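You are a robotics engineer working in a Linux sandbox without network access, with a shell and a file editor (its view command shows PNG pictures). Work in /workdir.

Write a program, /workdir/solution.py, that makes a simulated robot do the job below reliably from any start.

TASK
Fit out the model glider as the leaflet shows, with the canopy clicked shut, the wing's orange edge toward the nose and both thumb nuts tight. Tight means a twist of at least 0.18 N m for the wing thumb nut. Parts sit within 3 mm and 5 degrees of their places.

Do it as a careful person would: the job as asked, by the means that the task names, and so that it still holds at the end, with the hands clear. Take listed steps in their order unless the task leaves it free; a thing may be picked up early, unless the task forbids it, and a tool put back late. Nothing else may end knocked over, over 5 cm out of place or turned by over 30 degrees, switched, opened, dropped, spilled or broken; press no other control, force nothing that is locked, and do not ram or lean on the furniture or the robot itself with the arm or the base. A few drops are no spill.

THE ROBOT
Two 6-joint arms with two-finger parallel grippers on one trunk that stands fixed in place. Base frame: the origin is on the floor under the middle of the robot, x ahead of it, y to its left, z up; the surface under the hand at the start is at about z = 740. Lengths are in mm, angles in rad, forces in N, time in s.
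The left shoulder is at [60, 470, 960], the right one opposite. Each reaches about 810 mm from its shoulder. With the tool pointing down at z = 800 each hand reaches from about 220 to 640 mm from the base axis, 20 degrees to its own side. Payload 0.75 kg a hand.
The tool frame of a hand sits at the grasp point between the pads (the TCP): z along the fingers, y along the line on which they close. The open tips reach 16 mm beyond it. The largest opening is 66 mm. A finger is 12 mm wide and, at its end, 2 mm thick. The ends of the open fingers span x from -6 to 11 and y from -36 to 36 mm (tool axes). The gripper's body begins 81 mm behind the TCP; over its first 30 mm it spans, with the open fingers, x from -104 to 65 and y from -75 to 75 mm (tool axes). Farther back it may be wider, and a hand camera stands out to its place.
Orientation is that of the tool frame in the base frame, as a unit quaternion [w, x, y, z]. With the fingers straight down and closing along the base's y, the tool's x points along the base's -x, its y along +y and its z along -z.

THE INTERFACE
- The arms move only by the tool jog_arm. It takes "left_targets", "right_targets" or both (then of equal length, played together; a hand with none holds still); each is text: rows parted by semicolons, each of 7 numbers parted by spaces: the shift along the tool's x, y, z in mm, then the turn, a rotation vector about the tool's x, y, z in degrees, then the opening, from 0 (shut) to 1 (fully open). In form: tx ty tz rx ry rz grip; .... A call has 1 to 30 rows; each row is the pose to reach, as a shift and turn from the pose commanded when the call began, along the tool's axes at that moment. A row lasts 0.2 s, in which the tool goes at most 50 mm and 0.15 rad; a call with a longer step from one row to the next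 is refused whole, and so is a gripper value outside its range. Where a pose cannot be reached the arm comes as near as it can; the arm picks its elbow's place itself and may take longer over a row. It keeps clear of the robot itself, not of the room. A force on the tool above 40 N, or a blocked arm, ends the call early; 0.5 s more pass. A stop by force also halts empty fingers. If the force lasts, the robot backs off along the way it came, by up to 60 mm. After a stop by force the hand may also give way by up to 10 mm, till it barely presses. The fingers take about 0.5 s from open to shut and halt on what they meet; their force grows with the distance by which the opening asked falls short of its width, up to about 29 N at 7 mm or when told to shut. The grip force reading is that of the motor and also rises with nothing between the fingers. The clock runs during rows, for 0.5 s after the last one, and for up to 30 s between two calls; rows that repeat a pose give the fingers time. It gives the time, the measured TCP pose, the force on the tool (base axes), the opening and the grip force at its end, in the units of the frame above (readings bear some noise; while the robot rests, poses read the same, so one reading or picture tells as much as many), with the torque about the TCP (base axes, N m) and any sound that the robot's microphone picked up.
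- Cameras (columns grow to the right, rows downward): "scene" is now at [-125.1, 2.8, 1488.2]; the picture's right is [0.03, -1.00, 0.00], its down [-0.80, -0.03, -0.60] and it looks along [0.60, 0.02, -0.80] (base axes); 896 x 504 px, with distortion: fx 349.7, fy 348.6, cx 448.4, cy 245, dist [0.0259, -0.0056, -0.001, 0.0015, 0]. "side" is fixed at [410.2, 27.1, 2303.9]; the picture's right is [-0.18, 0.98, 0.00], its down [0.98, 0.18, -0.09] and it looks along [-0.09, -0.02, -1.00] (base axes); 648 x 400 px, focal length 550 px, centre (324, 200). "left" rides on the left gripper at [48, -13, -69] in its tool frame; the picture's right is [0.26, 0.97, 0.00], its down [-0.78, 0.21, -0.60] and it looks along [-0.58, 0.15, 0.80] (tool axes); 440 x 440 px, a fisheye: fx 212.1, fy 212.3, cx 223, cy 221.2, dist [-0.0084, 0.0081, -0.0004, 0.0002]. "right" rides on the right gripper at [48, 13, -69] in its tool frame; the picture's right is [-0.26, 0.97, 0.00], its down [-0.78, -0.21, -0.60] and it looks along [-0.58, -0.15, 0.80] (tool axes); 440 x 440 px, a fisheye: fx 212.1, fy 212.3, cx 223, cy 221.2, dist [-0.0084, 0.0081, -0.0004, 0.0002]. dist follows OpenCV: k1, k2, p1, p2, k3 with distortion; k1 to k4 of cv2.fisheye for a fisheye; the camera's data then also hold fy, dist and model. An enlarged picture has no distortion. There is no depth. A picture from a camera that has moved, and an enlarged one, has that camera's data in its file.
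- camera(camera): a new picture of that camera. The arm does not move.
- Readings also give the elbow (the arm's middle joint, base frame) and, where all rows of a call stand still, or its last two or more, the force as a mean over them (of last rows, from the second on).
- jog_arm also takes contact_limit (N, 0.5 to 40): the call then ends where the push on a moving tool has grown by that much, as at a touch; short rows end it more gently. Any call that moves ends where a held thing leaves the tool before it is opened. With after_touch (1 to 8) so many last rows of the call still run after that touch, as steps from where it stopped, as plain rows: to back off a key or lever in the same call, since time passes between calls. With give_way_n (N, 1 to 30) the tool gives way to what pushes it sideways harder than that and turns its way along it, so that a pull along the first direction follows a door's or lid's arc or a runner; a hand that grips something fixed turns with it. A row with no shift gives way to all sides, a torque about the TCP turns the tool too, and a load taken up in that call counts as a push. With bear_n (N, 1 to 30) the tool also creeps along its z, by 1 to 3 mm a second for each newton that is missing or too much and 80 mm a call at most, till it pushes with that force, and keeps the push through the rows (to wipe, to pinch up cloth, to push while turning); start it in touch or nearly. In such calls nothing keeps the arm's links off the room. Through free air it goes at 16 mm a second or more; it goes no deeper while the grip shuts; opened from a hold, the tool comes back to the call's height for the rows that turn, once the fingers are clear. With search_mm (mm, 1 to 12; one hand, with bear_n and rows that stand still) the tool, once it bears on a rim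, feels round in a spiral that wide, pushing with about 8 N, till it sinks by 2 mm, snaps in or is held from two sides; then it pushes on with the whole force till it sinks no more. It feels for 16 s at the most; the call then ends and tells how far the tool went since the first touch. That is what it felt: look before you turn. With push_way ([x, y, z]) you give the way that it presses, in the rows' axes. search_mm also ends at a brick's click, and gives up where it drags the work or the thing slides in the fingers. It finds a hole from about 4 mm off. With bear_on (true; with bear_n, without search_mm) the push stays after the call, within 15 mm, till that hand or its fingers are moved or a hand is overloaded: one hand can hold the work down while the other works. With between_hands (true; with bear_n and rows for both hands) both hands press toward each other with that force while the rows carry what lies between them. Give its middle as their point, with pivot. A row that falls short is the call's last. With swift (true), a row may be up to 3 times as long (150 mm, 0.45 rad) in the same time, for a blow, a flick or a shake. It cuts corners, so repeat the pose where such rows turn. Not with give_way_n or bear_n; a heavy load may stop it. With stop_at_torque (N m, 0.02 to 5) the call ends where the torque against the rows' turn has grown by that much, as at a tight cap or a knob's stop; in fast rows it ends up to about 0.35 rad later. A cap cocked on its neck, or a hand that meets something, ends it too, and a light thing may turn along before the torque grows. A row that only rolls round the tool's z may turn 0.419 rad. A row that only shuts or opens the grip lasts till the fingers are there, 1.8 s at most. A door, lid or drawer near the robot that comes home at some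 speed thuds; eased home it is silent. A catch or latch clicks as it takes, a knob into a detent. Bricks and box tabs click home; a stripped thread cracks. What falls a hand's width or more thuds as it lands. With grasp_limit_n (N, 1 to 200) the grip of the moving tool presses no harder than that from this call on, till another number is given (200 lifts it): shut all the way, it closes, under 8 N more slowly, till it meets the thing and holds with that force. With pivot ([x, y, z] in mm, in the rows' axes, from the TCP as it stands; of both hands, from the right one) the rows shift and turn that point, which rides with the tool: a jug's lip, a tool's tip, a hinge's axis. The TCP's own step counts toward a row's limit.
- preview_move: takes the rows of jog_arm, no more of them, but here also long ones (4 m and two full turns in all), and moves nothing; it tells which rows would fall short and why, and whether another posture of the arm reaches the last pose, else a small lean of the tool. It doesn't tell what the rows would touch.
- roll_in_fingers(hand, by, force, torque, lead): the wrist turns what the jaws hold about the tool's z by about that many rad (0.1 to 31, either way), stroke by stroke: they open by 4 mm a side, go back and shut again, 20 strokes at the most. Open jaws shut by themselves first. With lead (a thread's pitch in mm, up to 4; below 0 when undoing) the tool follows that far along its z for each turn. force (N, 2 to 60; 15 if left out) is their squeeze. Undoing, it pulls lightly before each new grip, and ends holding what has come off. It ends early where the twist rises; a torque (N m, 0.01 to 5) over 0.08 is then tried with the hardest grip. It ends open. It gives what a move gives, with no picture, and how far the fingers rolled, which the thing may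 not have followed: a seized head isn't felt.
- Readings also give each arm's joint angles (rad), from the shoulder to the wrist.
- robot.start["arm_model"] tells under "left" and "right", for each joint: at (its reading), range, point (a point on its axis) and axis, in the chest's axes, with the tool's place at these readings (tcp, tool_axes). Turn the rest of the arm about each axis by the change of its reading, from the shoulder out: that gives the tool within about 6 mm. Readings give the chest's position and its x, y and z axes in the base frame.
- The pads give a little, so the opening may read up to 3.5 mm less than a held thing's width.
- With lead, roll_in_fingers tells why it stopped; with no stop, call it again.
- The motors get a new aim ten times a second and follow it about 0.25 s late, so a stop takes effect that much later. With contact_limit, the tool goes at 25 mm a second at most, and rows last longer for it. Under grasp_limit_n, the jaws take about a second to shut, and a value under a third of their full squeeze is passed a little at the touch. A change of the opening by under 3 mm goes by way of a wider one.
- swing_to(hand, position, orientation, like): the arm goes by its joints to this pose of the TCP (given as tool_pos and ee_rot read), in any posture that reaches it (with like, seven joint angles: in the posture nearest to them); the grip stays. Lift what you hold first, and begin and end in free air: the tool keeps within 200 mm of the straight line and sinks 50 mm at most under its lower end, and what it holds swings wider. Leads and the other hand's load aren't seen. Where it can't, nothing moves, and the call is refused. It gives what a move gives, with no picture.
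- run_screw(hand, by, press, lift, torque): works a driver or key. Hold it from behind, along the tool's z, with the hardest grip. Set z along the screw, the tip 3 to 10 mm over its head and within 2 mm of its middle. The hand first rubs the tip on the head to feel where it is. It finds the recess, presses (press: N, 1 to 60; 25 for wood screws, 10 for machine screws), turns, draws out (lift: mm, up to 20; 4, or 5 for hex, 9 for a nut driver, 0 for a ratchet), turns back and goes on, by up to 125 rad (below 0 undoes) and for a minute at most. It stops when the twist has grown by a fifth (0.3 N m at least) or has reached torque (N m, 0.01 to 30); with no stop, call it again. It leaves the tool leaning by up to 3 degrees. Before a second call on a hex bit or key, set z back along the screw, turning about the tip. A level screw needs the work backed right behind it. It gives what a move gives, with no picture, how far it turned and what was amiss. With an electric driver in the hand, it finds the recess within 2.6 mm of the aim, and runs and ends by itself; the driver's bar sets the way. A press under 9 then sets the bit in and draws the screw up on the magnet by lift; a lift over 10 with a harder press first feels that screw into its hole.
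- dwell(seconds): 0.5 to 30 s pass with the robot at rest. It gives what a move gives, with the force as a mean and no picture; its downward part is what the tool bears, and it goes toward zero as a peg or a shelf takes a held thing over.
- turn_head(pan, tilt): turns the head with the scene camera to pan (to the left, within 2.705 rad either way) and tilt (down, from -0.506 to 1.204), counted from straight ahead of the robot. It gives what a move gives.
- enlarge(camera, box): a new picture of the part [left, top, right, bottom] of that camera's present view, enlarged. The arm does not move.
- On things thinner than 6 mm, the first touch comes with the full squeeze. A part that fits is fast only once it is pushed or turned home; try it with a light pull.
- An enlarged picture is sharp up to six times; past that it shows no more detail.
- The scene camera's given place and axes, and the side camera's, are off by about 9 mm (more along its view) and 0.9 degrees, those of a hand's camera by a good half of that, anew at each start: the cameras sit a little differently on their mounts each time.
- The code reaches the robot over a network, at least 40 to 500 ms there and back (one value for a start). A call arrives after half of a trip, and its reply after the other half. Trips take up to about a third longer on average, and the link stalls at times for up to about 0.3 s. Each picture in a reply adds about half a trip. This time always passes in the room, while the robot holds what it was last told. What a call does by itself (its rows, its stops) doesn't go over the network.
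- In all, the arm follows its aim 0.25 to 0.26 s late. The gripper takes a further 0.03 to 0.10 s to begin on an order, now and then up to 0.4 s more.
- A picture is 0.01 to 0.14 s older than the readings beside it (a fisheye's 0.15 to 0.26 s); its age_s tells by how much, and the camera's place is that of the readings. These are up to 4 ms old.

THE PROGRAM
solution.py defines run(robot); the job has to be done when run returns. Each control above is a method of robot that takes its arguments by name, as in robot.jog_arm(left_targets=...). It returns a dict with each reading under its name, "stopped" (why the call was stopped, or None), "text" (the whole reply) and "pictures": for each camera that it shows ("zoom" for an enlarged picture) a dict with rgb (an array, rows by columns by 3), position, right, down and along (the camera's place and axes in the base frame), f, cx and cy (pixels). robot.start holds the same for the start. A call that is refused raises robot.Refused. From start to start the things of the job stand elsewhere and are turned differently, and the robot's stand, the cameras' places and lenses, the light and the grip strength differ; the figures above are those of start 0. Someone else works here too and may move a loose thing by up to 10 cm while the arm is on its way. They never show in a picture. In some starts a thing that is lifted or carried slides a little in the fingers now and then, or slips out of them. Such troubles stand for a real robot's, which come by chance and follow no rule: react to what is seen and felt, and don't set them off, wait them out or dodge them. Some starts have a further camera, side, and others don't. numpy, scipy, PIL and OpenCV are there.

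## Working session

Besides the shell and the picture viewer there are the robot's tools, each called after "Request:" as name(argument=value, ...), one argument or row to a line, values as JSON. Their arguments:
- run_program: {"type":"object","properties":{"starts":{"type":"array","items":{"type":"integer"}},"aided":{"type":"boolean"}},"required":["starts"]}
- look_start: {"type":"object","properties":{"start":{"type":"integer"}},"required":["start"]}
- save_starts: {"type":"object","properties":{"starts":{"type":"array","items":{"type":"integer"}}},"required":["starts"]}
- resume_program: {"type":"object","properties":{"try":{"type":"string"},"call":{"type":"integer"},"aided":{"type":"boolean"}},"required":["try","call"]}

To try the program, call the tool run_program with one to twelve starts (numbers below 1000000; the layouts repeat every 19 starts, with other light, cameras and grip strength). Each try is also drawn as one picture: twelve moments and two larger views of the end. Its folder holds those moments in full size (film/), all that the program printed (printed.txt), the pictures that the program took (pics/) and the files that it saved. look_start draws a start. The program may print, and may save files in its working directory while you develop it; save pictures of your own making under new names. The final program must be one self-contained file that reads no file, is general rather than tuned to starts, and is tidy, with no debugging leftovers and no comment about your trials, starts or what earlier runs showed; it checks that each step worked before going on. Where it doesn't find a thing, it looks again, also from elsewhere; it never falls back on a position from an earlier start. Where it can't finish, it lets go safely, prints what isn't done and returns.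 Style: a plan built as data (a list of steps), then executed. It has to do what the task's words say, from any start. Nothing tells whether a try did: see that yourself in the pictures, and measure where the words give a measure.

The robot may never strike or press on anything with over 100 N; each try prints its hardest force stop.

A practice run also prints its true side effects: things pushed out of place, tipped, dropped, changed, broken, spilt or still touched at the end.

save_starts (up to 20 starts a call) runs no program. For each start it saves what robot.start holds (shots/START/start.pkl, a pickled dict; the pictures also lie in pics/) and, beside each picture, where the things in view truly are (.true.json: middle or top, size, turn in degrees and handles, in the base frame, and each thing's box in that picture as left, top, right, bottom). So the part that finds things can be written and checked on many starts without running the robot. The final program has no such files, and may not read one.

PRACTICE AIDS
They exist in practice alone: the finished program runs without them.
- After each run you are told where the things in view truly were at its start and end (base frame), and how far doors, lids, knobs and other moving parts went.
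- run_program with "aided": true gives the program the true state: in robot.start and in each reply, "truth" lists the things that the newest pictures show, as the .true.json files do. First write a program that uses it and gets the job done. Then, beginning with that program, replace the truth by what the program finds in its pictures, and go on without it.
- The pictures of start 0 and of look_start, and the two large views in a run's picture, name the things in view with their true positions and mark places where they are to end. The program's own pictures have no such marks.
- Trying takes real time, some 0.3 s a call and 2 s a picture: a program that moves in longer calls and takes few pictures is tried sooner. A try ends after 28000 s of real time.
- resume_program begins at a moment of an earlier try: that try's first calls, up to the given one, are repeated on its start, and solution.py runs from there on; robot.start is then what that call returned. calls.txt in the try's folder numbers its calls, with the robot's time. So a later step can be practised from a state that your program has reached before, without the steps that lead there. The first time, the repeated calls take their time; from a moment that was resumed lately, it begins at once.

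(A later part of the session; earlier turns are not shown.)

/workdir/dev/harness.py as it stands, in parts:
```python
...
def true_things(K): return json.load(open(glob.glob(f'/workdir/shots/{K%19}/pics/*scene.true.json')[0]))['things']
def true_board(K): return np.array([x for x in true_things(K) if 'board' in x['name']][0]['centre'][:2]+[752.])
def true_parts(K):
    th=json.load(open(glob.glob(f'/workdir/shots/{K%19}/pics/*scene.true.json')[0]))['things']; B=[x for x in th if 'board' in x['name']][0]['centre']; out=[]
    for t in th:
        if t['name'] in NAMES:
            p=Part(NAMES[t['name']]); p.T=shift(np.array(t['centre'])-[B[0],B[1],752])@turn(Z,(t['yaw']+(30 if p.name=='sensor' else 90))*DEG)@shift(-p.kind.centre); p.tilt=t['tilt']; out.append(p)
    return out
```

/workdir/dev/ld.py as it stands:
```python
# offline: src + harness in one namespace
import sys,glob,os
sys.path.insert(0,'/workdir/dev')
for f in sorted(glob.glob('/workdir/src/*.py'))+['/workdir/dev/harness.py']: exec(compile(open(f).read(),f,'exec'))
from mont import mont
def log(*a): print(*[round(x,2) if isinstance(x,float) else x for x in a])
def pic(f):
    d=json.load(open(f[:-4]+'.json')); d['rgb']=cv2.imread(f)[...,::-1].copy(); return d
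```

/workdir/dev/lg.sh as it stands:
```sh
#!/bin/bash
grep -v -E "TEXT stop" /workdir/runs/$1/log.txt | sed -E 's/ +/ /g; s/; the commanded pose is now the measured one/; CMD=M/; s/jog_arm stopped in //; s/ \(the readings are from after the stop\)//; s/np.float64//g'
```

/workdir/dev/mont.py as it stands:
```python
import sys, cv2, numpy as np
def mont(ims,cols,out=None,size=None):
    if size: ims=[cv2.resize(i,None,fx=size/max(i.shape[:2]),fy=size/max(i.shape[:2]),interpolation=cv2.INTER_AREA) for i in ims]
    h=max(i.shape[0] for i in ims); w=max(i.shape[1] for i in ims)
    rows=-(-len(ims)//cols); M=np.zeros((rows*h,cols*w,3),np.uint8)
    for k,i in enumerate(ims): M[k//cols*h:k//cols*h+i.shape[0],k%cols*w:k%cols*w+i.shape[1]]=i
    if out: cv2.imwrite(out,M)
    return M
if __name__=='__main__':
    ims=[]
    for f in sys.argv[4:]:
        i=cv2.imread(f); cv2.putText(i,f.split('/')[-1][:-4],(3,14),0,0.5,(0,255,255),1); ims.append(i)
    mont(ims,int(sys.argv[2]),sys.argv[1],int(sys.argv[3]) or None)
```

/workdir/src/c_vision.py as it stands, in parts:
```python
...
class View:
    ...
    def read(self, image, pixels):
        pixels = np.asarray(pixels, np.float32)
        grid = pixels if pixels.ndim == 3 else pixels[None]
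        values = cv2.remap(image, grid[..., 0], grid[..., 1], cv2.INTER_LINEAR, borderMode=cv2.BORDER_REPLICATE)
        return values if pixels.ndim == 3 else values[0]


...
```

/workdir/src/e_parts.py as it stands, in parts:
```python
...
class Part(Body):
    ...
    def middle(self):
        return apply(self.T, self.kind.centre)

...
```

```bash
cd /workdir && for k in 4 12 6 0; do echo "== $k"; dev/lg.sh 013_start$k | grep -E "=====|recognise|FOUND|TROUBLE|GAVE|confirm" | cut -c1-150 | head -75; done
```

```text
== 4
[0 0] ===== kit 0
[10 19] ===== parts 0
[14 28] recognise canopy [-1.4 461.3 -12] 0.65 [-3.6 445.9 4.9] up[-.09 .02 1.00]
[15 28] recognise battery [-91.5 325.6 0] 0.77 [-91 319.7 11.9] up[-.00 .00 1.00]
[16 28] recognise logger [-91.5 245.8 0] 0.76 [-91.1 244.7 11.9] up[-.00 .00 1.00]
[17 28] recognise ballast [-104.4 471 -12] 0.7 [-103.2 455.9 -0.7] up[1.00 .00 .01]
[18 28] recognise sensor [80.5 341 0] 0.08 [77.5 339.4 8.5] up[.00 1.00 .00]
[19 28] recognise sensor [156.2 165.4 -12] 0.2 [143.2 169.6 -1] up[.91 -.15 -.38]
[20 28] recognise sensor [-159.1 168.6 -12] 0.14 [-145.5 193.7 -3.5] up[.00 1.00 -.00]
[24 53] recognise nut [-37.7 -327.3 0] 0.7 [-37.7 -323.9 7.5] up[.00 -.00 1.00]
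[25 53] recognise nut [158.6 -247.3 -12] 0.61 [145.8 -246.4 -1.8] up[.46 -.01 .89]
[26 53] recognise sensor [339.4 -415.1 -12] 0.0 [298.7 -408.7 1.3] up[.95 -.03 .32]
[27 53] recognise sensor [339.4 -318.3 -12] 0.0 [349.5 -321.1 -0.7] up[.93 .02 -.36]
[27 53] recognise sensor [339.4 -347.3 -12] 0.0 [303.6 -335.2 0.6] up[.96 -.01 .27]
[30 68] recognise sensor [342.1 -415.7 -12] 0.0 [298.2 -425.7 1.4] up[.97 .02 .24]
[31 68] recognise sensor [342.1 -322.3 -12] 0.0 [306.7 -337.2 -0.8] up[.96 .01 -.26]
[31 68] recognise sensor [342.1 -293.4 -12] 0.0 [306.9 -309.1 -0.8] up[.96 -.01 -.29]
[34 78] recognise sensor [325.9 -415 -12] 0.0 [297.2 -424.9 -3.5] up[-.00 1.00 -.00]
[34 78] recognise sensor [319.5 -389.2 -12] 0.05 [285.2 -393.9 -3.5] up[-.00 1.00 -.00]
[35 78] recognise sensor [329.2 -560.7 -12] 0.0 [328.3 -540.8 -3.5] up[.00 1.00 -.00]
[38 90] recognise sensor [321.4 -400.6 -12] 0.0 [291.6 -407.3 -3.5] up[.00 1.00 -.00]
[38 90] recognise sensor [327.8 -426.5 -12] 0.0 [291.2 -407.4 1.1] up[.93 .02 .36]
[39 90] recognise sensor [327.8 -268.3 -12] 0.0 [308.9 -276.9 -3.5] up[-.00 1.00 -.00]
[42 99] recognise sensor [325.8 -272.4 -12] 0.0 [344.7 -283.1 0.3] up[.95 .01 .32]
[43 99] recognise sensor [306.4 80.6 -12] 0.18 [287.1 50.3 0.1] up[.96 .00 .28]
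[43 99] recognise sensor [309.6 -295.1 -12] 0.02 [269.4 -282.6 0.4] up[.95 -.02 .32]
[46 110] recognise sensor [329.2 -407.3 -12] 0.11 [270.9 -374.1 -3.5] up[.00 1.00 .00]
[46 110] recognise sensor [329.2 -378.3 -12] 0.13 [278.2 -348.3 -3.5] up[-.00 1.00 -.00]
[46 110] recognise sensor [329.2 -349.3 -12] 0.07 [273.5 -321.2 -0.6] up[.96 -.03 -.29]
[50 123] recognise sensor [337.5 29.7 -12] 0.0 [315.4 19.3 0.9] up[.89 .03 .45]
[50 123] recognise sensor [315 45.8 -12] 0.21 [282.1 55.3 -3.5] up[.00 1.00 .00]
[50 123] recognise sensor [292.4 -2.6 -12] 0.29 [276.3 10.7 -3.5] up[.00 1.00 -.00]
[53 132] recognise sensor [315.8 24.1 -12] 0.0 [305.8 19.2 -0.1] up[.96 -.10 -.25]
[54 132] recognise sensor [153.9 -131.3 -12] 0.08 [147.4 -144.7 -3.5] up[.00 1.00 .00]
[54 132] recognise sensor [286.6 -8.3 -12] 0.25 [275.5 -15.5 -1] up[-.00 .95 -.32]
[57 142] recognise sensor [151.8 98.8 -12] 0.01 [149.5 93.9 -0.7] up[.93 .01 -.38]
[57 142] recognise sensor [151.8 127.8 -12] 0.11 [152.5 144.2 -3.5] up[.00 1.00 -.00]
[57 142] recognise sensor [151.8 44 -12] 0.08 [124 75.5 8.5] up[-.00 1.00 -.00]
[60 151] recognise sensor [343.2 530.4 -12] 0.0 [341.8 546 0.4] up[.93 -.04 .35]
[60 151] recognise sensor [343.2 565.8 -12] 0.0 [343.8 557.4 -1.7] up[.96 .05 -.29]
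[60 151] recognise sensor [343.2 501.4 -12] 0.0 [344.7 513.8 -3.5] up[.00 1.00 .00]
[63 160] recognise sensor [358.5 521.5 -12] 0.0 [352.2 503.5 -0.9] up[-.01 .93 .36]
[63 160] recognise sensor [358.5 566.6 -12] 0.0 [336.3 571.5 0] up[.97 .00 .26]
[64 160] recognise sensor [358.5 431.3 -12] 0.0 [351.9 447.3 -3.5] up[-.00 1.00 -.00]
[68 174] recognise sensor [144.4 -504.7 -12] 0.05 [135.9 -517.2 -3.5] up[-.00 1.00 -.00]
[68 174] recognise sensor [118.2 -508 -12] 0.05 [121.3 -516.5 -3.5] up[-.00 1.00 -.00]
[68 174] recognise sensor [167.4 -517.8 -12] 0.01 [159.2 -482 6] up[-.00 -.00 1.00]
[71 185] recognise sensor [322.1 -519.1 -12] 0.13 [299.3 -529.2 1.6] up[.95 .01 .32]
[72 185] recognise sensor [-67.8 -555.2 -12] -0.0 [-46.2 -540.3 0.2] up[.96 -.00 .30]
[72 185] recognise sensor [295.9 -515.9 -12] 0.12 [296.6 -528.9 -1.1] up[.95 -.06 -.32]
[75 197] recognise sensor [319 -378.4 -12] 0.0 [291.4 -381.1 -3.5] up[-.00 1.00 .00]
[75 197] recognise sensor [322.3 -352.2 -12] 0.0 [303.6 -329.6 -3.5] up[.00 1.00 .00]
[75 197] recognise sensor [322.3 -404.6 -12] 0.0 [290.5 -404.9 -3.5] up[.00 1.00 .00]
[78 208] recognise sensor [328.9 -286.1 -12] 0.0 [334.4 -259.7 1.2] up[.96 .00 .27]
[78 208] recognise sensor [319.1 -312.3 -12] 0.05 [288.5 -303.8 -3.5] up[.00 1.00 -.00]
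[78 208] recognise sensor [315.8 -338.6 -12] 0.04 [285.8 -312.2 -3.5] up[.00 1.00 -.00]
[81 218] recognise sensor [300.3 9.9 -12] 0.31 [282.9 -5.2 -3.5] up[.00 1.00 -.00]
[82 218] recognise sensor [-158.2 197.9 -12] 0.06 [-144.5 166.9 -0.4] up[.10 .92 -.38]
[83 218] recognise sensor [267.3 -257.3 -12] 0.16 [256.7 -241.7 -0.5] up[.95 .04 -.31]
[86 229] recognise sensor [-179 195.6 -12] 0.17 [-184.9 162.3 -3.5] up[-.00 1.00 .00]
[87 229] recognise sensor [-18.7 -253.4 0] 0.1 [-24.4 -260.3 8.5] up[-.00 1.00 -.00] 4s
[88 229] recognise sensor [-205.1 -111.3 -12] 0.1 [-204.7 -106.4 -3.5] up[.00 1.00 .00]
[92 250] recognise sensor [159.8 326.6 -12] 0.04 [144 338.6 -3.5] up[.00 1.00 .00]
[92 250] recognise sensor [179.5 306.9 -12] 0.06 [170.5 315.8 -3.5] up[.00 1.00 -.00]
[93 250] recognise sensor [84.1 417.3 0] 0.1 [78.7 388.3 8.5] up[-.00 1.00 -.00]
[96 262] recognise sensor [284.5 13.5 -12] 0.18 [256.1 15.9 -0.4] up[.93 -.05 .36]
[97 262] recognise sensor [151.8 45.9 -12] 0.11 [142.9 54.3 1.3] up[.95 .01 .32]
[98 262] recognise sensor [151.8 84.8 -12] 0.07 [139 84.2 7.8] up[.00 1.00 -.00]
[101 273] recognise sensor [152.9 146.8 -12] 0.23 [145.4 180.6 3] up[.00 1.00 -.00]
[101 273] recognise sensor [149.6 120.8 -12] 0.14 [143.9 136.7 0.3] up[.96 -.04 -.29]
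[101 273] recognise sensor [149.6 172.8 -12] 0.23 [145.4 180.6 3] up[.00 1.00 -.00]
[104 283] recognise sensor [189.3 631 -12] 0.0 [163.5 623.4 -3.5] up[-.00 1.00 .00]
[104 283] recognise sensor [202.2 608.3 -12] 0.0 [179.4 603.4 -3.5] up[.00 1.00 .00]
[104 283] recognise sensor [221.7 588.8 -12] 0.0 [208.4 572.7 -3.5] up[.00 1.00 -.00]
[107 293] recognise sensor [-237.4 276.8 -12] 0.0 [-225.7 305.6 0] up[.94 -.01 -.34]
== 12
[0 0] ===== kit 0
[10 16] ===== parts 0
[14 21] recognise canopy [-2.5 301.1 0] 0.54 [-4.6 320.4 16.1] up[.00 -.00 1.00]
[15 21] recognise battery [-155.1 356 -12] 0.32 [-155.9 348.2 0] up[.00 -.00 1.00]
[15 21] recognise battery [-131.8 338 0] 0.39 [-148.8 342.7 12] up[-.00 -.00 1.00]
[15 21] recognise battery [-171.3 330 -12] 0.32 [-156 348.1 0] up[.00 -.00 1.00]
[16 21] recognise logger [-91.8 245.6 0] 0.71 [-91.2 244.7 12.9] up[1.00 -.00 .00]
[16 21] recognise ballast [-158.3 356 -12] 0.15 [-139.1 379 13] up[1.00 -.00 -.00]
[17 21] recognise ballast [-15.8 488.8 -12] 0.74 [-16.9 474.4 0] up[-.00 -.00 1.00]
[17 21] recognise sensor [-158.3 356 -12] 0.11 [-151.6 333.7 -3.5] up[-.00 1.00 -.00]
[18 21] recognise sensor [-94.9 63.9 0] 0.19 [-110.7 89.8 8.5] up[-.00 1.00 -.00]
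[19 21] recognise sensor [-107.2 147.1 0] 0.21 [-110.6 134.5 8.5] up[.00 1.00 .00]
[22 41] recognise nut [309.1 3.2 -12] 0.29 [281.8 3.5 2.6] up[.73 .00 -.69]
[23 41] recognise nut [279.9 -149.2 -12] 0.26 [259 -131.4 0.7] up[1.00 -.00 .07]
[24 41] recognise sensor [309.1 -298.4 -12] 0.15 [270 -245.9 0.1] up[.00 .95 -.31]
[24 41] recognise sensor [309.1 6.5 -12] 0.35 [283 1 -1.7] up[.86 -.08 -.50]
[24 41] recognise sensor [283.2 -295.2 -12] 0.1 [234.3 -252.5 0.2] up[.97 -.02 .23]
[27 52] recognise nut [342.9 -124.6 -12] 0.4 [339.4 -116.6 0.9] up[1.00 -.00 -.00]
[28 52] recognise nut [291.1 59.8 -12] 0.21 [282.4 69 2.3] up[.72 -.07 -.69]
[28 52] recognise nut [333.2 -30.8 -12] 0.36 [310.4 -3.3 -0.6] up[.72 .06 .69]
[28 52] recognise sensor [310.6 8 -12] 0.0 [306.7 7.7 -3.5] up[.00 1.00 .00]
[28 52] recognise sensor [317 -17.9 -12] 0.29 [319.6 -23.5 -0.1] up[.93 .02 -.37]
[29 52] recognise sensor [152 147.2 -12] 0.13 [142.7 172.9 0.5] up[.95 -.03 .30]
[32 65] recognise nut [288.2 41.1 -12] 0.18 [282.4 67.6 1.9] up[.73 -.02 -.68]
[32 65] recognise nut [291.4 112.4 -12] 0.0 [293.2 121.3 3] up[.71 -.06 -.70]
[33 65] recognise nut [317.3 109.2 -12] 0.0 [309.9 123.7 -1.5] up[.76 .01 .65]
[33 65] recognise sensor [301.1 -1 -12] 0.23 [286.8 39.1 -3.5] up[-.00 1.00 -.00]
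[34 65] recognise sensor [19.7 122.7 0] 0.0 [33.1 119.7 11.6] up[.93 .06 .37]
[34 65] recognise sensor [288.2 41.1 -12] 0.25 [285.2 31.4 -3.5] up[.00 1.00 -.00]
[37 76] recognise battery [-156.6 340.3 -12] 0.34 [-149.1 344.7 12] up[.00 .00 1.00]
[38 76] recognise battery [-128.2 342.3 0] 0.32 [-149.1 344.7 12] up[.00 .00 1.00]
[39 76] recognise nut [312 43 -12] 0.2 [289.2 67.5 -1] up[.73 -.05 .68]
[39 76] recognise nut [308.8 114.1 -12] 0.0 [304 126.5 2.6] up[.74 .04 -.68]
[39 76] recognise sensor [-159.9 340.3 -12] 0.0 [-155.8 336.3 -1.5] up[-.01 .97 -.24]
[40 76] recognise sensor [81 336.1 0] 0.01 [80.7 335 8.5] up[.00 1.00 -.00]
[40 76] recognise sensor [295.9 0.9 -12] 0.23 [285.8 5.3 -0.7] up[.92 .10 .38]
[44 94] recognise nut [292.1 9.7 -12] 0.33 [270.7 21 3.7] up[.70 -.01 -.71]
[44 94] recognise nut [347.3 32.4 -12] 0.26 [322.4 22.1 0.9] up[1.00 .00 .00]
[44 94] recognise nut [324.5 22.7 -12] 0.25 [320.4 21.5 0.9] up[1.00 .00 -.00]
[45 94] recognise sensor [301.8 -143 -12] 0.22 [290.3 -139.5 0.3] up[.05 .97 -.22]
[45 94] recognise sensor [327.8 45.4 -12] 0.21 [322.4 34.4 -3.5] up[-.00 1.00 .00]
[45 94] recognise sensor [292.1 22.7 -12] 0.26 [305.3 15.2 0.7] up[-.10 .93 -.36]
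[48 107] recognise nut [335.1 55.7 -12] 0.23 [327.3 49.8 0.9] up[1.00 -.00 .00]
[49 107] recognise nut [315.7 -83 -12] 0.26 [292.8 -91.5 0.9] up[1.00 -.00 -.00]
[49 107] recognise nut [280.2 52.5 -12] 0.35 [273.5 40.7 2] up[1.00 -.02 -.09]
[50 107] recognise sensor [277 -567.2 -12] 0.0 [243.4 -538.4 -3.5] up[.00 1.00 .00]
[50 107] recognise sensor [315.7 -567.2 -12] 0.0 [274.6 -533.8 -3.5] up[-.00 1.00 -.00]
[51 107] recognise sensor [319 -386.4 -12] 0.0 [292.5 -384.3 -3.5] up[.00 1.00 -.00]
[54 122] recognise nut [-50.9 -474.2 -12] 0.58 [-54.1 -462.1 -4.5] up[-.00 .00 1.00]
[54 122] recognise nut [-99.3 -471 -12] 0.56 [-101 -460.1 -4.5] up[.00 .00 1.00]
[54 122] recognise sensor [13.7 -580.8 -12] 0.0 [-15 -541.8 -3.5] up[-.00 1.00 -.00]
[55 122] recognise sensor [39.5 -574.3 -12] 0.0 [12.2 -537.4 -3.5] up[.00 1.00 -.00]
[55 122] recognise sensor [65.4 -580.8 -12] 0.0 [33.5 -543.7 -3.5] up[-.00 1.00 -.00]
[58 132] recognise sensor [341.3 -360.4 -12] 0.0 [304.2 -359 -1.4] up[.95 -.03 -.31]
[58 132] recognise sensor [341.3 -328.2 -12] -0.0 [301.8 -332.9 0.7] up[.97 .02 .25]
[58 132] recognise sensor [341.3 -299.2 -12] 0.0 [305.6 -323 -0.6] up[.94 -.01 -.33]
[61 140] recognise battery [340.4 -451 -12] 0.0 [314.9 -447.2 1] up[1.00 .00 -.00]
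[62 140] recognise sensor [324.2 -399.2 -12] 0.0 [293 -410.3 -3.5] up[-.00 1.00 .00]
[62 140] recognise sensor [327.4 -370.1 -12] 0.0 [292.4 -364.9 -0.7] up[.94 -.13 -.33]
[62 140] recognise sensor [330.7 -425.1 -12] 0.0 [294.6 -436.8 -1.8] up[.99 -.02 -.17]
[65 150] recognise sensor [319.3 -302.1 -12] 0.02 [285.1 -276 -3.5] up[-.00 1.00 -.00]
[66 150] recognise sensor [319.3 -411.9 -12] 0.0 [290.3 -410.7 -3.5] up[.00 1.00 .00]
[66 150] recognise sensor [322.5 -331.1 -12] 0.0 [292.1 -328.8 -0.9] up[.93 -.11 -.36]
[69 158] recognise sensor [315.5 -305.3 -12] 0.13 [262.9 -290.1 -3.5] up[-.00 1.00 -.00]
[69 158] recognise sensor [315.5 -276.2 -12] 0.14 [259.9 -258.5 -3.5] up[-.00 1.00 .00]
[69 158] recognise sensor [289.6 -298.8 -12] 0.14 [264.6 -305.3 -3.5] up[-.00 1.00 .00]
[72 167] recognise sensor [274.2 -402 -12] 0.1 [262.2 -405.2 -1.2] up[.04 .95 -.32]
[73 167] recognise sensor [270.9 -286.5 -12] 0.08 [266.4 -303.3 -3.5] up[.00 1.00 .00]
[73 167] recognise sensor [274.2 -362.4 -12] 0.13 [266 -370 -3.5] up[.00 1.00 .00]
[76 177] recognise sensor [355.5 -507.7 -12] 0.13 [320.8 -460.1 -1.9] up[.95 .04 -.32]
[76 177] recognise sensor [329 -507.7 -12] 0.07 [318.6 -515.6 -3.5] up[-.00 1.00 .00]
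[76 177] recognise sensor [302.6 -514.3 -12] 0.09 [308.4 -505.4 -1.6] up[.95 -.02 -.33]
[79 186] recognise sensor [322.7 -394 -12] 0.0 [288.9 -390.1 -0.1] up[.93 -.09 -.36]
[79 186] recognise sensor [322.7 -367.8 -12] 0.0 [300.7 -342.7 0.8] up[.95 .01 .30]
[79 186] recognise sensor [316.2 -420.3 -12] 0.0 [287.3 -422 -1.4] up[.95 -.03 -.31]
== 6
[0 0] ===== kit 0
[10 17] ===== parts 0
[14 23] recognise canopy [-51.2 489.1 -12] 0.71 [-43 455.9 12.3] up[-.05 -.12 .99]
[15 23] recognise battery [-167.8 356.2 -12] 0.73 [-156.8 347.9 6.8] up[-.11 -.27 .96]
[15 23] recognise logger [-106.2 482.6 -12] 0.78 [-100.6 462.3 1.1] up[1.00 -.00 -.00]
[16 23] recognise nut [334.5 122.9 -12] 0.11 [319.7 130.6 -1.6] up[.74 .01 .68]
[16 23] recognise nut [263.2 109.9 -12] 0.0 [230 125.9 2.2] up[.68 -.04 -.73]
[16 23] recognise nut [295.6 116.4 -12] 0.0 [285.8 126 -1.3] up[.69 .02 .72]
[17 23] recognise ballast [-154.9 158.5 -12] 0.12 [-132.2 178.5 13] up[1.00 .00 -.00]
[17 23] recognise ballast [-91.4 73.8 0] 0.18 [-91.3 103.9 22] up[-.00 -.00 1.00]
[18 23] recognise ballast [353.9 553.9 -12] 0.0 [350.8 554.9 0] up[-.00 .00 1.00]
[18 23] recognise sensor [-154.9 158.5 -12] 0.13 [-145.1 171.5 -1] up[.94 -.01 -.34]
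[18 23] recognise sensor [-91.4 73.8 0] 0.04 [-79.8 84.6 11.7] up[.02 .94 -.34]
[18 23] recognise sensor [353.9 557.1 -12] 0.0 [346.2 553.9 -0.8] up[-.01 .94 -.35]
[21 44] recognise nut [301.7 -19 -12] 0.33 [281.4 -14.5 2.5] up[.75 .04 -.66]
[22 44] recognise nut [301.7 -168 -12] 0.0 [267.2 -158.4 -1.1] up[.65 .02 .76]
[23 44] recognise ballast [321.2 -297.6 -12] 0.27 [270.9 -251.1 0] up[.00 .00 1.00]
[23 44] recognise ballast [298.5 -12.5 -12] 0.33 [264.6 -8.1 0] up[-.00 .00 1.00]
[23 44] recognise ballast [292 -297.6 -12] 0.25 [271 -250.4 1] up[1.00 .00 -.00]
[23 44] recognise sensor [321.2 -297.6 -12] 0.11 [278.2 -278.2 -3.5] up[-.00 1.00 -.00]
[23 44] recognise sensor [298.5 -12.5 -12] 0.39 [273.2 -18.9 -1.3] up[.86 -.02 -.51]
[23 44] recognise sensor [292 -297.6 -12] 0.12 [258.5 -257 -1.1] up[.94 .00 -.34]
[26 61] recognise nut [259.3 45.7 -12] 0.2 [253.7 57.4 0.9] up[1.00 .00 .00]
[26 61] recognise nut [327.2 -44.8 -12] 0.35 [307 -35.3 -1.6] up[.71 -.04 .70]
[26 61] recognise nut [301.3 -41.6 -12] 0.38 [284 -17 -0.6] up[.69 .03 .72]
[26 61] recognise ballast [285.1 -12.5 -12] 0.0 [250.3 12.2 0] up[-.00 .00 1.00]
[26 61] recognise ballast [152.5 136.3 -12] 0.0 [146.3 161.3 0] up[-.00 -.00 1.00]
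[26 61] recognise ballast [152.5 107.2 -12] 0.0 [146.1 98.8 0] up[-.00 -.00 1.00]
[26 61] recognise sensor [285.1 -12.5 -12] 0.39 [249.4 21.7 1.6] up[.95 -.02 .30]
[26 61] recognise sensor [152.5 136.3 -12] 0.12 [142.6 128.7 0.7] up[.94 .03 .33]
[26 61] recognise sensor [152.5 107.2 -12] 0.1 [151.3 127.8 -0.4] up[.96 -.01 -.29]
[29 74] recognise ballast [342.4 512.3 -12] 0.0 [356.7 502.3 1] up[1.00 .00 -.00]
[30 74] recognise ballast [342.4 567.4 -12] 0.0 [351.8 576 0] up[-.00 -.00 1.00]
[30 74] recognise ballast [342.4 470.3 -12] 0.0 [358 463.5 0] up[-.00 -.00 1.00]
[30 74] recognise sensor [342.4 509.1 -12] 0.11 [344.4 520.1 -3.5] up[.00 1.00 -.00]
[30 74] recognise sensor [342.4 567.4 -12] 0.18 [345.9 569.9 -3.5] up[-.00 1.00 -.00]
[30 74] recognise sensor [342.4 538.2 -12] 0.0 [343.4 554.8 1.5] up[.98 -.02 .22]
[33 86] recognise nut [335.1 81.3 -12] 0.0 [295.9 102.6 1.6] up[.70 .05 -.71]
[34 86] recognise ballast [354.6 541.2 -12] 0.0 [351.9 555.1 0] up[-.00 .00 1.00]
[34 86] recognise ballast [354.6 512 -12] 0.0 [352.7 523.3 0] up[.00 .00 1.00]
[35 86] recognise ballast [354.6 444 -12] 0.0 [366.8 422.9 0] up[-.00 -.00 1.00]
[35 86] recognise sensor [354.6 541.2 -12] 0.0 [353.4 533.2 -3.5] up[-.00 1.00 -.00]
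[35 86] recognise sensor [354.6 512 -12] 0.0 [354.2 513.9 -3.5] up[.00 1.00 -.00]
[35 86] recognise sensor [354.6 444 -12] 0.0 [353.7 448.4 -3.5] up[-.00 1.00 -.00]
[38 98] recognise nut [267.7 61.6 -12] 0.22 [257.3 56.3 -0.7] up[.77 -.01 .64]
[39 98] recognise nut [352 -90.9 -12] 0.4 [353 -91.3 1.1] up[1.00 -.00 .04]
[40 98] recognise nut [348.8 -3.3 -12] 0.4 [350.5 -1.3 -1.4] up[.68 .03 .73]
[41 98] recognise ballast [306.6 -298.5 -12] 0.27 [270.3 -252.6 0] up[.00 .00 1.00]
[41 98] recognise ballast [300.1 16.2 -12] 0.0 [299 19.1 1.8] up[-.18 .12 .98]
[42 98] recognise ballast [319.6 -181.7 -12] 0.2 [318.4 -186.1 1] up[1.00 -.00 .00]
[42 98] recognise sensor [306.6 -298.5 -12] 0.22 [291.5 -257.8 -1.6] up[.92 -.00 -.40]
[42 98] recognise sensor [300.1 16.2 -12] 0.27 [301.5 0.8 -3.5] up[.00 1.00 -.00]
[42 98] recognise sensor [319.6 -181.7 -12] 0.26 [311.7 -167.5 -3.5] up[.00 1.00 .00]
[46 117] recognise ballast [325.3 -301.7 -12] 0.19 [283.4 -281.3 0] up[-.00 .00 1.00]
[46 117] recognise ballast [328.5 -272.6 -12] 0.15 [334.1 -252.6 0] up[-.00 .00 1.00]
[46 117] recognise ballast [335 -327.6 -12] 0.0 [342.4 -336.7 -0.8] up[-.11 -.04 .99]
[46 117] recognise sensor [325.3 -301.7 -12] 0.0 [296.3 -284.6 -0.9] up[.94 -.10 -.34]
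[46 117] recognise sensor [328.5 -272.6 -12] 0.0 [304.3 -273.8 -0.9] up[.94 -.04 -.35]
[46 117] recognise sensor [335 -327.6 -12] 0.0 [306.1 -328 -3.5] up[-.00 1.00 .00]
[49 126] recognise ballast [37 -569.7 -12] 0.0 [51.7 -543.9 0] up[.00 -.00 1.00]
[49 126] recognise ballast [62.9 -560 -12] 0.0 [76.1 -543.9 0] up[-.00 -.00 1.00]
[49 126] recognise ballast [11.1 -560 -12] 0.0 [-12.7 -518 0] up[-.00 .00 1.00]
[49 126] recognise sensor [37 -569.7 -12] 0.0 [8.9 -531.4 -3.5] up[-.00 1.00 -.00]
[49 126] recognise sensor [62.9 -560 -12] 0.01 [37.3 -523.3 -0.8] up[.94 -.06 -.33]
[49 126] recognise sensor [11.1 -560 -12] 0.06 [-0.4 -526.4 -3.5] up[.00 1.00 .00]
[52 135] recognise ballast [340.7 -395.1 -12] 0.2 [281.2 -384.9 0] up[.00 .00 1.00]
[52 135] recognise ballast [340.7 -366 -12] 0.22 [284.4 -357 0] up[.00 .00 1.00]
[53 135] recognise ballast [340.7 -301.4 -12] 0.26 [284.8 -297.6 0] up[.00 -.00 1.00]
[53 135] recognise sensor [340.7 -395.1 -12] 0.0 [296 -403.9 0.3] up[.94 .02 .34]
[53 135] recognise sensor [340.7 -366 -12] 0.0 [298.5 -386 -1] up[.94 -.07 -.34]
[53 135] recognise sensor [340.7 -301.4 -12] 0.0 [303.6 -309.1 -0.7] up[.93 -.02 -.36]
[56 145] recognise ballast [325.5 -401.8 -12] 0.0 [345 -389.2 1] up[1.00 .00 -.00]
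[56 145] recognise ballast [325.5 -372.7 -12] 0.18 [280.4 -385.7 0] up[.00 .00 1.00]
[57 145] recognise ballast [325.5 -317.6 -12] 0.19 [281.6 -337.2 0] up[.00 .00 1.00]
[57 145] recognise sensor [325.5 -398.6 -12] 0.0 [297.5 -404.7 -3.5] up[-.00 1.00 -.00]
== 0
[0 0] ===== kit 0
[10 18] ===== parts 0
[14 25] recognise canopy [-23.1 357 0] 0.7 [-23.5 381.8 16.3] up[-.00 .00 1.00]
[15 25] recognise battery [-90.8 326.2 0] 0.81 [-90.6 319.1 12.1] up[.00 .00 1.00]
[16 25] recognise logger [-142.6 478.5 -12] 0.71 [-138.8 459.6 0.8] up[-1.00 .01 .09]
[17 25] recognise nut [289.7 143 -12] 0.0 [270.2 159.7 2.5] up[.69 .01 -.72]
[18 25] recognise ballast [-155.5 162.4 -12] 0.12 [-136.4 176 12] up[.00 -.00 1.00]
[18 25] recognise ballast [-106.2 150.9 0] 0.22 [-108 174.1 12] up[-.00 .00 1.00]
[18 25] recognise ballast [-90.8 55.6 0] 0.0 [-107.2 83 13] up[1.00 -.00 .00]
[18 25] recognise sensor [-155.5 162.4 -12] 0.19 [-145.5 173.1 -3.5] up[-.00 1.00 -.00]
[18 25] recognise sensor [-106.2 150.9 0] 0.26 [-92.1 134.3 8.5] up[.00 1.00 .00]
[18 25] recognise sensor [-90.8 55.6 0] 0.14 [-77.1 47.2 8.5] up[.00 1.00 .00]
[21 44] recognise nut [307.2 13.1 -12] 0.28 [275 13 3] up[.76 -.01 -.65]
[22 44] recognise nut [284.6 -138.9 -12] 0.28 [252.7 -127.2 0.9] up[1.00 .00 -.00]
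[22 44] recognise nut [313.7 -148.6 -12] 0.36 [280.1 -132.3 0.9] up[.98 .00 .18]
[22 44] recognise ballast [307.2 22.8 -12] 0.39 [286.7 40.2 1.2] up[.03 -.13 .99]
[23 44] recognise ballast [313.7 -294.1 -12] 0.24 [272.5 -250.8 0] up[.00 -.00 1.00]
[23 44] recognise ballast [313.7 -265 -12] 0.26 [271.2 -251 1] up[1.00 -.00 -.00]
[23 44] recognise sensor [307.2 22.8 -12] 0.29 [286.7 12.4 -1.1] up[.01 .93 -.37]
[23 44] recognise sensor [313.7 -294.1 -12] 0.1 [280.8 -250.9 -3.5] up[-.00 1.00 .00]
[23 44] recognise sensor [313.7 -265 -12] 0.16 [285 -243.8 -3.5] up[-.00 1.00 -.00]
[26 63] recognise nut [273.2 -6.6 -12] 0.43 [267.1 1.5 -1.3] up[.72 -.04 .69]
[27 63] recognise ballast [153.8 138.6 -12] 0.35 [136.9 169.6 11.6] up[-1.00 -.01 -.05]
[27 63] recognise ballast [153.8 109.6 -12] 0.18 [136.4 120.3 12] up[-.00 .00 1.00]
[28 63] recognise ballast [153.8 80.5 -12] 0.19 [136.4 95.3 12] up[-.00 .00 1.00]
[28 63] recognise sensor [153.8 138.6 -12] 0.1 [152.1 144.9 -3.5] up[.00 1.00 -.00]
[28 63] recognise sensor [153.8 109.6 -12] 0.11 [152.1 118.5 -3.5] up[-.00 1.00 -.00]
[28 63] recognise sensor [153.8 80.5 -12] 0.05 [144.6 77.1 3] up[.00 1.00 -.00]
[31 78] recognise ballast [150.3 150 -12] 0.05 [121.3 192.9 13] up[1.00 .00 .00]
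[31 78] recognise ballast [150.3 121 -12] 0.24 [117.8 171.6 12] up[-.00 .00 1.00]
[32 78] recognise ballast [343.8 527.3 -12] 0.08 [323.9 520.6 1] up[1.00 -.00 -.00]
[32 78] recognise sensor [150.3 150 -12] 0.17 [146.4 181.3 2.5] up[-.00 1.00 -.00]
[32 78] recognise sensor [150.3 121 -12] 0.09 [152.3 142 1.1] up[-.13 .92 .37]
[32 78] recognise sensor [343.8 527.3 -12] 0.0 [356.7 530.2 -3.5] up[-.00 1.00 .00]
[35 88] recognise nut [357 125.7 -12] 0.23 [335 130.5 2.6] up[.72 .02 -.69]
[36 88] recognise ballast [357 551.9 -12] 0.13 [315.8 546.7 0] up[.00 .00 1.00]
[36 88] recognise ballast [357 519.6 -12] 0.0 [349.3 531 0] up[.00 .00 1.00]
[37 88] recognise ballast [357 435.6 -12] 0.0 [363.7 415.5 0] up[.00 .00 1.00]
[37 88] recognise sensor [357 551.9 -12] 0.0 [342.1 549.9 0.4] up[.96 -.05 .28]
[37 88] recognise sensor [357 519.6 -12] 0.0 [351.7 523.9 -3.5] up[-.00 1.00 -.00]
[37 88] recognise sensor [357 435.6 -12] 0.0 [346.4 447.2 0.4] up[.96 .01 .28]
[40 101] recognise nut [286.6 88.9 -12] 0.24 [273.8 88.8 2.1] up[.68 -.02 -.73]
[41 101] recognise nut [345 11 -12] 0.42 [319.3 11.6 -0.1] up[.75 .01 .66]
[41 101] recognise ballast [315.8 46.7 -12] 0.34 [271.7 53.2 1] up[1.00 -.00 .00]
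[42 101] recognise ballast [309.3 -157.7 -12] 0.28 [274 -149.9 0] up[-.00 .00 1.00]
[43 101] recognise ballast [302.8 -294 -12] 0.22 [265.4 -251.3 0] up[-.00 .00 1.00]
[43 101] recognise sensor [315.8 46.7 -12] 0.2 [311.7 31.4 -1.2] up[.92 -.04 -.39]
[43 101] recognise sensor [309.3 -157.7 -12] 0.24 [298 -143.5 1.9] up[.93 .05 .35]
[43 101] recognise sensor [302.8 -294 -12] 0.17 [281.2 -247.5 -1] up[.03 .94 -.33]
[47 120] recognise ballast [325 -341 -12] 0.13 [283.9 -346.5 0] up[-.00 -.00 1.00]
[48 120] recognise ballast [325 -298.8 -12] 0.2 [281.7 -277.8 1] up[1.00 .00 .00]
[48 120] recognise ballast [331.5 -272.8 -12] 0.31 [334.6 -252.8 0.6] up[-1.00 -.05 .07]
[48 120] recognise sensor [325 -341 -12] 0.0 [303.8 -349.7 -3.5] up[.00 1.00 -.00]
[48 120] recognise sensor [325 -298.8 -12] 0.0 [295.4 -282 1.2] up[.95 -.02 .30]
[48 120] recognise sensor [328.3 -272.8 -12] 0.0 [298.8 -270.9 -1.1] up[.92 -.05 -.39]
[51 129] recognise ballast [326.3 -287.4 -12] 0.2 [286.1 -288.4 0] up[-.00 .00 1.00]
[52 129] recognise ballast [70.9 -555.7 -12] 0.0 [53.2 -516 0] up[.00 -.00 1.00]
[52 129] recognise ballast [90.3 -575.1 -12] 0.0 [67.2 -544.1 0] up[.00 -.00 1.00]
[52 129] recognise sensor [326.3 -287.4 -12] 0.0 [313.1 -268.7 -0.2] up[.96 -.09 -.25]
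[52 129] recognise sensor [70.9 -555.7 -12] -0.0 [79.1 -529.8 -1.6] up[.03 .94 .34]
[52 129] recognise sensor [90.3 -575.1 -12] 0.0 [58.8 -536.1 -3.5] up[-.00 1.00 .00]
[55 140] recognise ballast [337.5 -291 -12] 0.19 [286.9 -290.1 0] up[.00 -.00 1.00]
[55 140] recognise ballast [337.5 -320.2 -12] 0.15 [286.4 -317 0] up[-.00 -.00 1.00]
[56 140] recognise ballast [337.5 -388.1 -12] 0.14 [283.3 -378.9 0] up[.00 .00 1.00]
[56 140] recognise sensor [337.5 -291 -12] 0.0 [356 -292 -3.5] up[-.00 1.00 -.00]
[56 140] recognise sensor [337.5 -323.4 -12] -0.0 [289.2 -325.6 0.7] up[.95 .00 .32]
[56 140] recognise sensor [337.5 -388.1 -12] 0.0 [296.6 -405.8 1] up[.95 .04 .32]
[59 150] recognise ballast [324.7 -407 -12] 0.0 [333.4 -413.9 1] up[1.00 -.00 .00]
[59 150] recognise ballast [318.3 -381 -12] 0.19 [280.5 -389.7 1] up[1.00 .00 .00]
[59 150] recognise ballast [331.2 -432.9 -12] 0.0 [328.8 -450.4 0] up[.00 -.00 1.00]
[59 150] recognise sensor [324.7 -407 -12] 0.0 [291.7 -418.5 -1.2] up[.92 .10 -.38]
[59 150] recognise sensor [318.3 -381 -12] 0.06 [284.3 -390 -3.5] up[-.00 1.00 -.00]
[59 150] recognise sensor [331.2 -432.9 -12] 0.06 [314.1 -442.4 -0.4] up[.93 .02 -.36]
[62 163] recognise ballast [322.3 -280.7 -12] 0.23 [268.4 -259.2 0] up[.00 -.00 1.00]
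[63 163] recognise ballast [306.1 111.8 -12] 0.23 [309.4 93 0] up[.00 -.00 1.00]
```

```bash
cd /workdir && cat > w/t0.py <<'EOF'
exec(open('/workdir/dev/ld.py').read())
for K in range(19):
    print(K, true_board(K)[:2], ' '.join('%s(%d,%d,%d|%d)'%(p.name[:3],*p.middle(),p.tilt) for p in true_parts(K)))
print([ (t['name'],t.get('centre'),t.get('size')) for t in true_things(0)])
EOF
python3 w/t0.py; cat w/r1.py; ls runs
```

```text
0 [395. -45.] bal(-125,413,12|0) bat(-90,320,12|0) log(-138,460,0|0) sen(142,-482,-4|90) sen(-57,-300,18|0) can(-23,382,16|0) nut(-67,-485,-5|0) nut(166,-343,-5|0)
1 [495. -95.] bal(163,427,1|90) bat(-132,414,12|0) log(-4,334,12|0) sen(-117,-228,18|0) sen(102,-197,18|0) can(22,464,12|7) nut(158,-264,-5|0) nut(-153,-283,-5|0)
2 [351. -94.] bal(56,412,12|0) bat(171,401,1|90) log(-86,464,0|0) sen(168,-286,6|0) sen(84,-475,6|0) can(-39,395,16|0) nut(-21,-475,-5|0) nut(-109,-438,0|58)
3 [445. -95.] bal(2,471,0|0) bat(32,384,12|0) log(-90,245,12|0) sen(-48,-324,18|0) sen(-38,-419,18|0) can(-91,400,16|0) nut(5,-496,-5|0) nut(-155,-194,-5|0)
4 [395. -45.] bal(-102,456,1|90) bat(-90,320,12|0) log(-90,245,12|0) sen(-43,-470,6|0) sen(168,-283,6|0) can(-6,438,15|13) nut(146,-247,-2|28) nut(-37,-324,7|0)
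5 [495. -45.] bal(-22,428,12|0) bat(99,445,7|21) log(-83,354,12|0) sen(-132,-243,18|0) sen(162,-328,6|0) can(-5,320,16|0) nut(-58,-458,-5|0) nut(127,-145,7|0)
6 [395. -45.] bal(30,419,12|0) bat(-156,349,6|17) log(-99,462,1|90) sen(74,-216,18|0) sen(96,-453,6|0) can(-42,455,13|8) nut(-81,-478,-5|0) nut(177,-317,-5|180)
7 [395. -95.] bal(25,425,12|0) bat(-109,460,1|90) log(83,401,12|0) sen(157,-322,6|0) sen(68,-205,18|0) can(-45,426,16|0) nut(112,-453,-5|0) nut(30,-401,7|0)
8 [395.   5.] bal(-131,336,12|0) bat(-133,417,12|0) log(-30,354,12|0) sen(-76,-449,6|0) sen(38,-396,18|0) can(-4,472,4|0) nut(-99,-286,7|0) nut(10,-491,-4|0)
9 [495.  55.] bal(-81,459,0|0) bat(-28,353,12|0) log(-124,335,12|0) sen(-77,-274,18|0) sen(-107,-228,18|0) can(11,463,12|8) nut(32,-412,7|0) nut(-136,-473,-5|0)
10 [381.  55.] bal(4,407,12|0) bat(-97,413,12|0) log(35,233,12|0) sen(22,-468,6|0) sen(90,-463,6|0) can(-8,320,16|0) nut(-56,-464,-5|0) nut(201,-313,-5|0)
11 [395. -95.] bal(-13,476,0|0) bat(18,342,12|0) log(-62,457,0|0) sen(-61,-478,-4|90) sen(114,-343,18|0) can(-102,390,16|0) nut(91,-147,7|0) nut(16,-447,-5|0)
12 [345. -95.] bal(-17,472,0|0) bat(-152,344,6|22) log(-90,245,12|0) sen(56,-206,18|0) sen(92,-170,18|0) can(-5,320,16|0) nut(-101,-460,-5|0) nut(-54,-462,-5|0)
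13 [395. -45.] bal(56,401,12|0) bat(22,345,12|0) log(-90,245,12|0) sen(-156,-248,6|0) sen(63,-445,6|0) can(-112,439,15|12) nut(10,-412,7|0) nut(-128,-444,0|90)
14 [495.   5.] bal(-132,414,12|0) bat(-18,344,12|0) log(36,318,12|0) sen(170,-271,6|0) sen(-74,-467,6|0) can(59,453,13|9) nut(122,-392,7|0) nut(-147,-387,-2|43)
15 [395. -45.] bal(-119,481,0|0) bat(-111,343,12|0) log(-125,448,2|90) sen(-84,-260,18|0) sen(-133,-208,18|0) can(3,448,12|14) nut(175,-191,-5|0) nut(-148,-320,0|90)
16 [445.  55.] bal(-71,460,0|0) bat(39,465,1|90) log(-152,433,0|0) sen(131,-349,18|0) sen(115,-393,18|0) can(-5,320,16|0) nut(160,-395,-5|0) nut(-150,-330,-5|0)
17 [395. -45.] bal(-60,407,12|0) bat(-6,371,12|0) log(22,459,1|90) sen(-98,-443,-1|110) sen(43,-395,18|0) can(-110,462,4|0) nut(-48,-484,-5|0) nut(-110,-224,7|0)
18 [345. -95.] bal(-10,425,12|0) bat(-132,347,12|0) log(-90,245,12|0) sen(-95,-237,18|0) sen(7,-451,6|0) can(-5,320,16|0) nut(155,-212,-5|0) nut(83,-470,-5|0)
[('glider fuselage', [405.0, -37.0, 801.0], [376.0, 92.0, 99.0]), ('nose ballast', [270.0, 368.0, 764.0], [24.0, 26.0, 24.0]), ('model battery', [305.0, 275.0, 764.0], [40.0, 26.0, 24.0]), ('flight logger', [257.0, 415.0, 752.0], [28.0, 26.0, 24.0]), ('glider wing', [295.0, -45.0, 766.0], [56.0, 354.0, 9.0]), ('wingtip sensor', [537.0, -527.0, 748.0], [17.0, 20.0, 36.0]), ('wingtip sensor', [338.0, -345.0, 770.0], [17.0, 20.0, 36.0]), ('tailplane', [435.0, -315.0, 766.0], [46.0, 126.0, 8.0]), ('tail fin', [470.0, -418.0, 789.0], [52.0, 13.0, 75.0]), ('glider nose', [485.0, 303.0, 786.0], [32.0, 32.0, 51.0]), ('canopy', [372.0, 337.0, 768.0], [114.0, 40.0, 32.0]), ('wing thumb nut', [328.0, -530.0, 747.0], [26.0, 26.0, 15.0]), ('wing thumb nut', [561.0, -388.0, 747.0], [26.0, 26.0, 15.0]), ('glider kit board', [395.0, -45.0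, 771.0], [860.0, 270.0, 62.0]), ('glider leaflet', [726.0, -30.0, 873.0], [420.0, 193.0, 265.0])]
exec(open('/workdir/dev/ld.py').read())
import time
# recogniser on saved zooms, from a place that is off by up to 10 mm
rng=np.random.default_rng(0); ims=[]
for K in map(int,sys.argv[2:]):
    truth=true_parts(K); d=f'/workdir/runs/011_start{K}/ck/'; last=max(int(f[-8:-4]) for f in glob.glob(d+'step*.pkl'))
    for f in sorted(glob.glob(d+'zoom*.pkl')):
        n=int(f[-8:-4])
        if (n>last)!=(sys.argv[1]=='hover'): continue
        world,v=undump(f); v.masks=v.masks+[Body(PLATFORM,world.base,mask=True)]
        for p in world.parts:
            if p.name not in HOLDERS: p.T=None
        ts=[t for t in truth if v.faces(t.middle(),60)[0]]
        for t in ts:
            p=[p for p in world.parts if p.name==t.name][0]
            place=v.at_height(v.project(t.middle()+rng.uniform(-6,6,3)),0 if (np.abs(t.middle()[:2])<BOARD_HALF).all() else -12)[0]
            t0=time.time(); s=recognise(world,p,v,place)
            tilt=round(angle_between(p.T[:3,2],Z)/DEG),'xyz'[np.abs(p.T[2,:3]).argmax()]
            print(K,n,t.name,'tilt',t.tilt,'->',tilt,'s %.2f'%s,(p.middle()-t.middle()).round(1),'hov %.1f'%hovering(world,p),'%.1fs'%(time.time()-t0),flush=True)
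            im=draw(v,[p],world.scenery(v,p),2); c=(v.project(t.middle())[0]*2).astype(int); r=int(2*v.scale(t.middle())[0]*(p.kind.radius+5))
            im=cv2.resize(cv2.getRectSubPix(im,(2*r,2*r),tuple(map(float,c))),(200,200),interpolation=cv2.INTER_AREA); cv2.putText(im,f'{K} {n} {s:.2f}',(2,12),0,.45,(255,255,255),1); ims.append(im)
            p.T=None
while len(ims)%8: ims.append(ims[0]*0)
cv2.imwrite('/workdir/w/m_%s.png'%sys.argv[1],np.vstack([np.hstack(ims[i:i+8]) for i in range(0,len(ims),8)]))
002_start0
003_start0
004_start0
004_start5
005_start0
005_start5
006_start0
007_start0
008_start15
009_start0
009_start19
009_start27
009_start8
010_start0
010_start8
011_start0
011_start1
011_start12
011_start14
011_start17
011_start19
011_start2
011_start27
011_start3
011_start4
011_start6
011_start8
012_start0
012_start3
012_start8
013_start0
013_start1
013_start11
013_start12
013_start14
013_start19
013_start3
013_start4
013_start6
013_start7
013_start8
013_start9
```

View /workdir/start0/pics/000_scene.png

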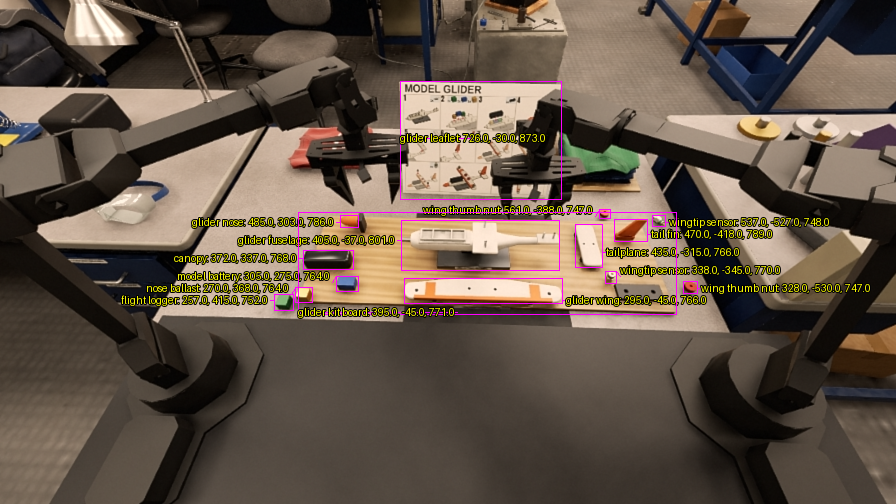

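```bash
cd /workdir && ls runs/011_start0/ck | head -40; ls runs/013_start4/ck | grep -c look; du -sh runs; df -h /workdir | tail -1; for r in 011 013; do for d in runs/${r}_*; do echo -n "$d:"; grep -E "=====" $d/log.txt | head -3 | tr '\n' ' '; echo; done; done
```

```text
con0014_ballast.jpg
con0017_ballast.jpg
con0020_ballast.jpg
con0023_ballast.jpg
con0043_ballast.jpg
con0152_battery.jpg
con0219_logger.jpg
con0222_logger.jpg
con0332_canopy.jpg
look0005.jpg
look0005.pkl
look0010.jpg
look0010.pkl
look0013.jpg
look0013.pkl
look0016.jpg
look0016.pkl
look0019.jpg
look0019.pkl
look0022.jpg
look0022.pkl
look0026.jpg
look0026.pkl
look0033.jpg
look0033.pkl
look0042.jpg
look0042.pkl
look0047.jpg
look0047.pkl
look0054.jpg
look0054.pkl
look0059.jpg
look0059.pkl
look0063.jpg
look0063.pkl
look0067.jpg
look0067.pkl
look0071.jpg
look0071.pkl
look0074.jpg
262
2.8G	runs
/dev/vda        252G  4.5G   77G   6% /
runs/011_start0:[10 18] ===== ballast [149 219] ===== battery [215 309] ===== logger 
runs/011_start1:[33 48] ===== hover 
runs/011_start12:[33 35] ===== hover 
runs/011_start14:[35 44] ===== hover 
runs/011_start17:[34 42] ===== hover 
runs/011_start19:[10 18] ===== wing [67 106] ===== nut0 [144 264] ===== nut1 
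runs/011_start2:[35 41] ===== hover 
runs/011_start27:[10 20] ===== wing [67 119] ===== nut0 [112 210] ===== sensor0 
runs/011_start3:[10 17] ===== nose [116 169] ===== wing 
runs/011_start4:[33 47] ===== hover 
runs/011_start6:[35 36] ===== hover 
runs/011_start8:[10 19] ===== canopy [73 108] ===== nose [161 239] ===== tailplane 
runs/013_start0:[0 0] ===== kit 0 [10 18] ===== parts 0 [82 222] ===== ballast 0 
runs/013_start1:[0 0] ===== kit 0 [10 20] ===== cheat 0 [10 20] ===== wing 0 
runs/013_start11:[0 0] ===== kit 0 [10 17] ===== cheat 0 [10 17] ===== wing 0 
runs/013_start12:[0 0] ===== kit 0 [10 16] ===== parts 0 [116 285] ===== parts 1 
runs/013_start14:[0 0] ===== kit 0 [10 19] ===== cheat 0 [10 19] ===== wing 0 
runs/013_start19:[0 0] ===== kit 0 [10 19] ===== cheat 0 [10 19] ===== wing 0 
runs/013_start3:[0 0] ===== kit 0 [10 17] ===== cheat 0 [10 17] ===== wing 0 
runs/013_start4:[0 0] ===== kit 0 [10 19] ===== parts 0 [112 303] ===== parts 1 
runs/013_start6:[0 0] ===== kit 0 [10 17] ===== parts 0 [114 318] ===== parts 1 
runs/013_start7:[0 0] ===== kit 0 [10 18] ===== cheat 0 [10 18] ===== wing 0 
runs/013_start8:[0 0] ===== kit 0 [10 19] ===== cheat 0 [10 19] ===== canopy 0 
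runs/013_start9:[0 0] ===== kit 0 [10 19] ===== cheat 0 [10 19] ===== canopy 0 
```

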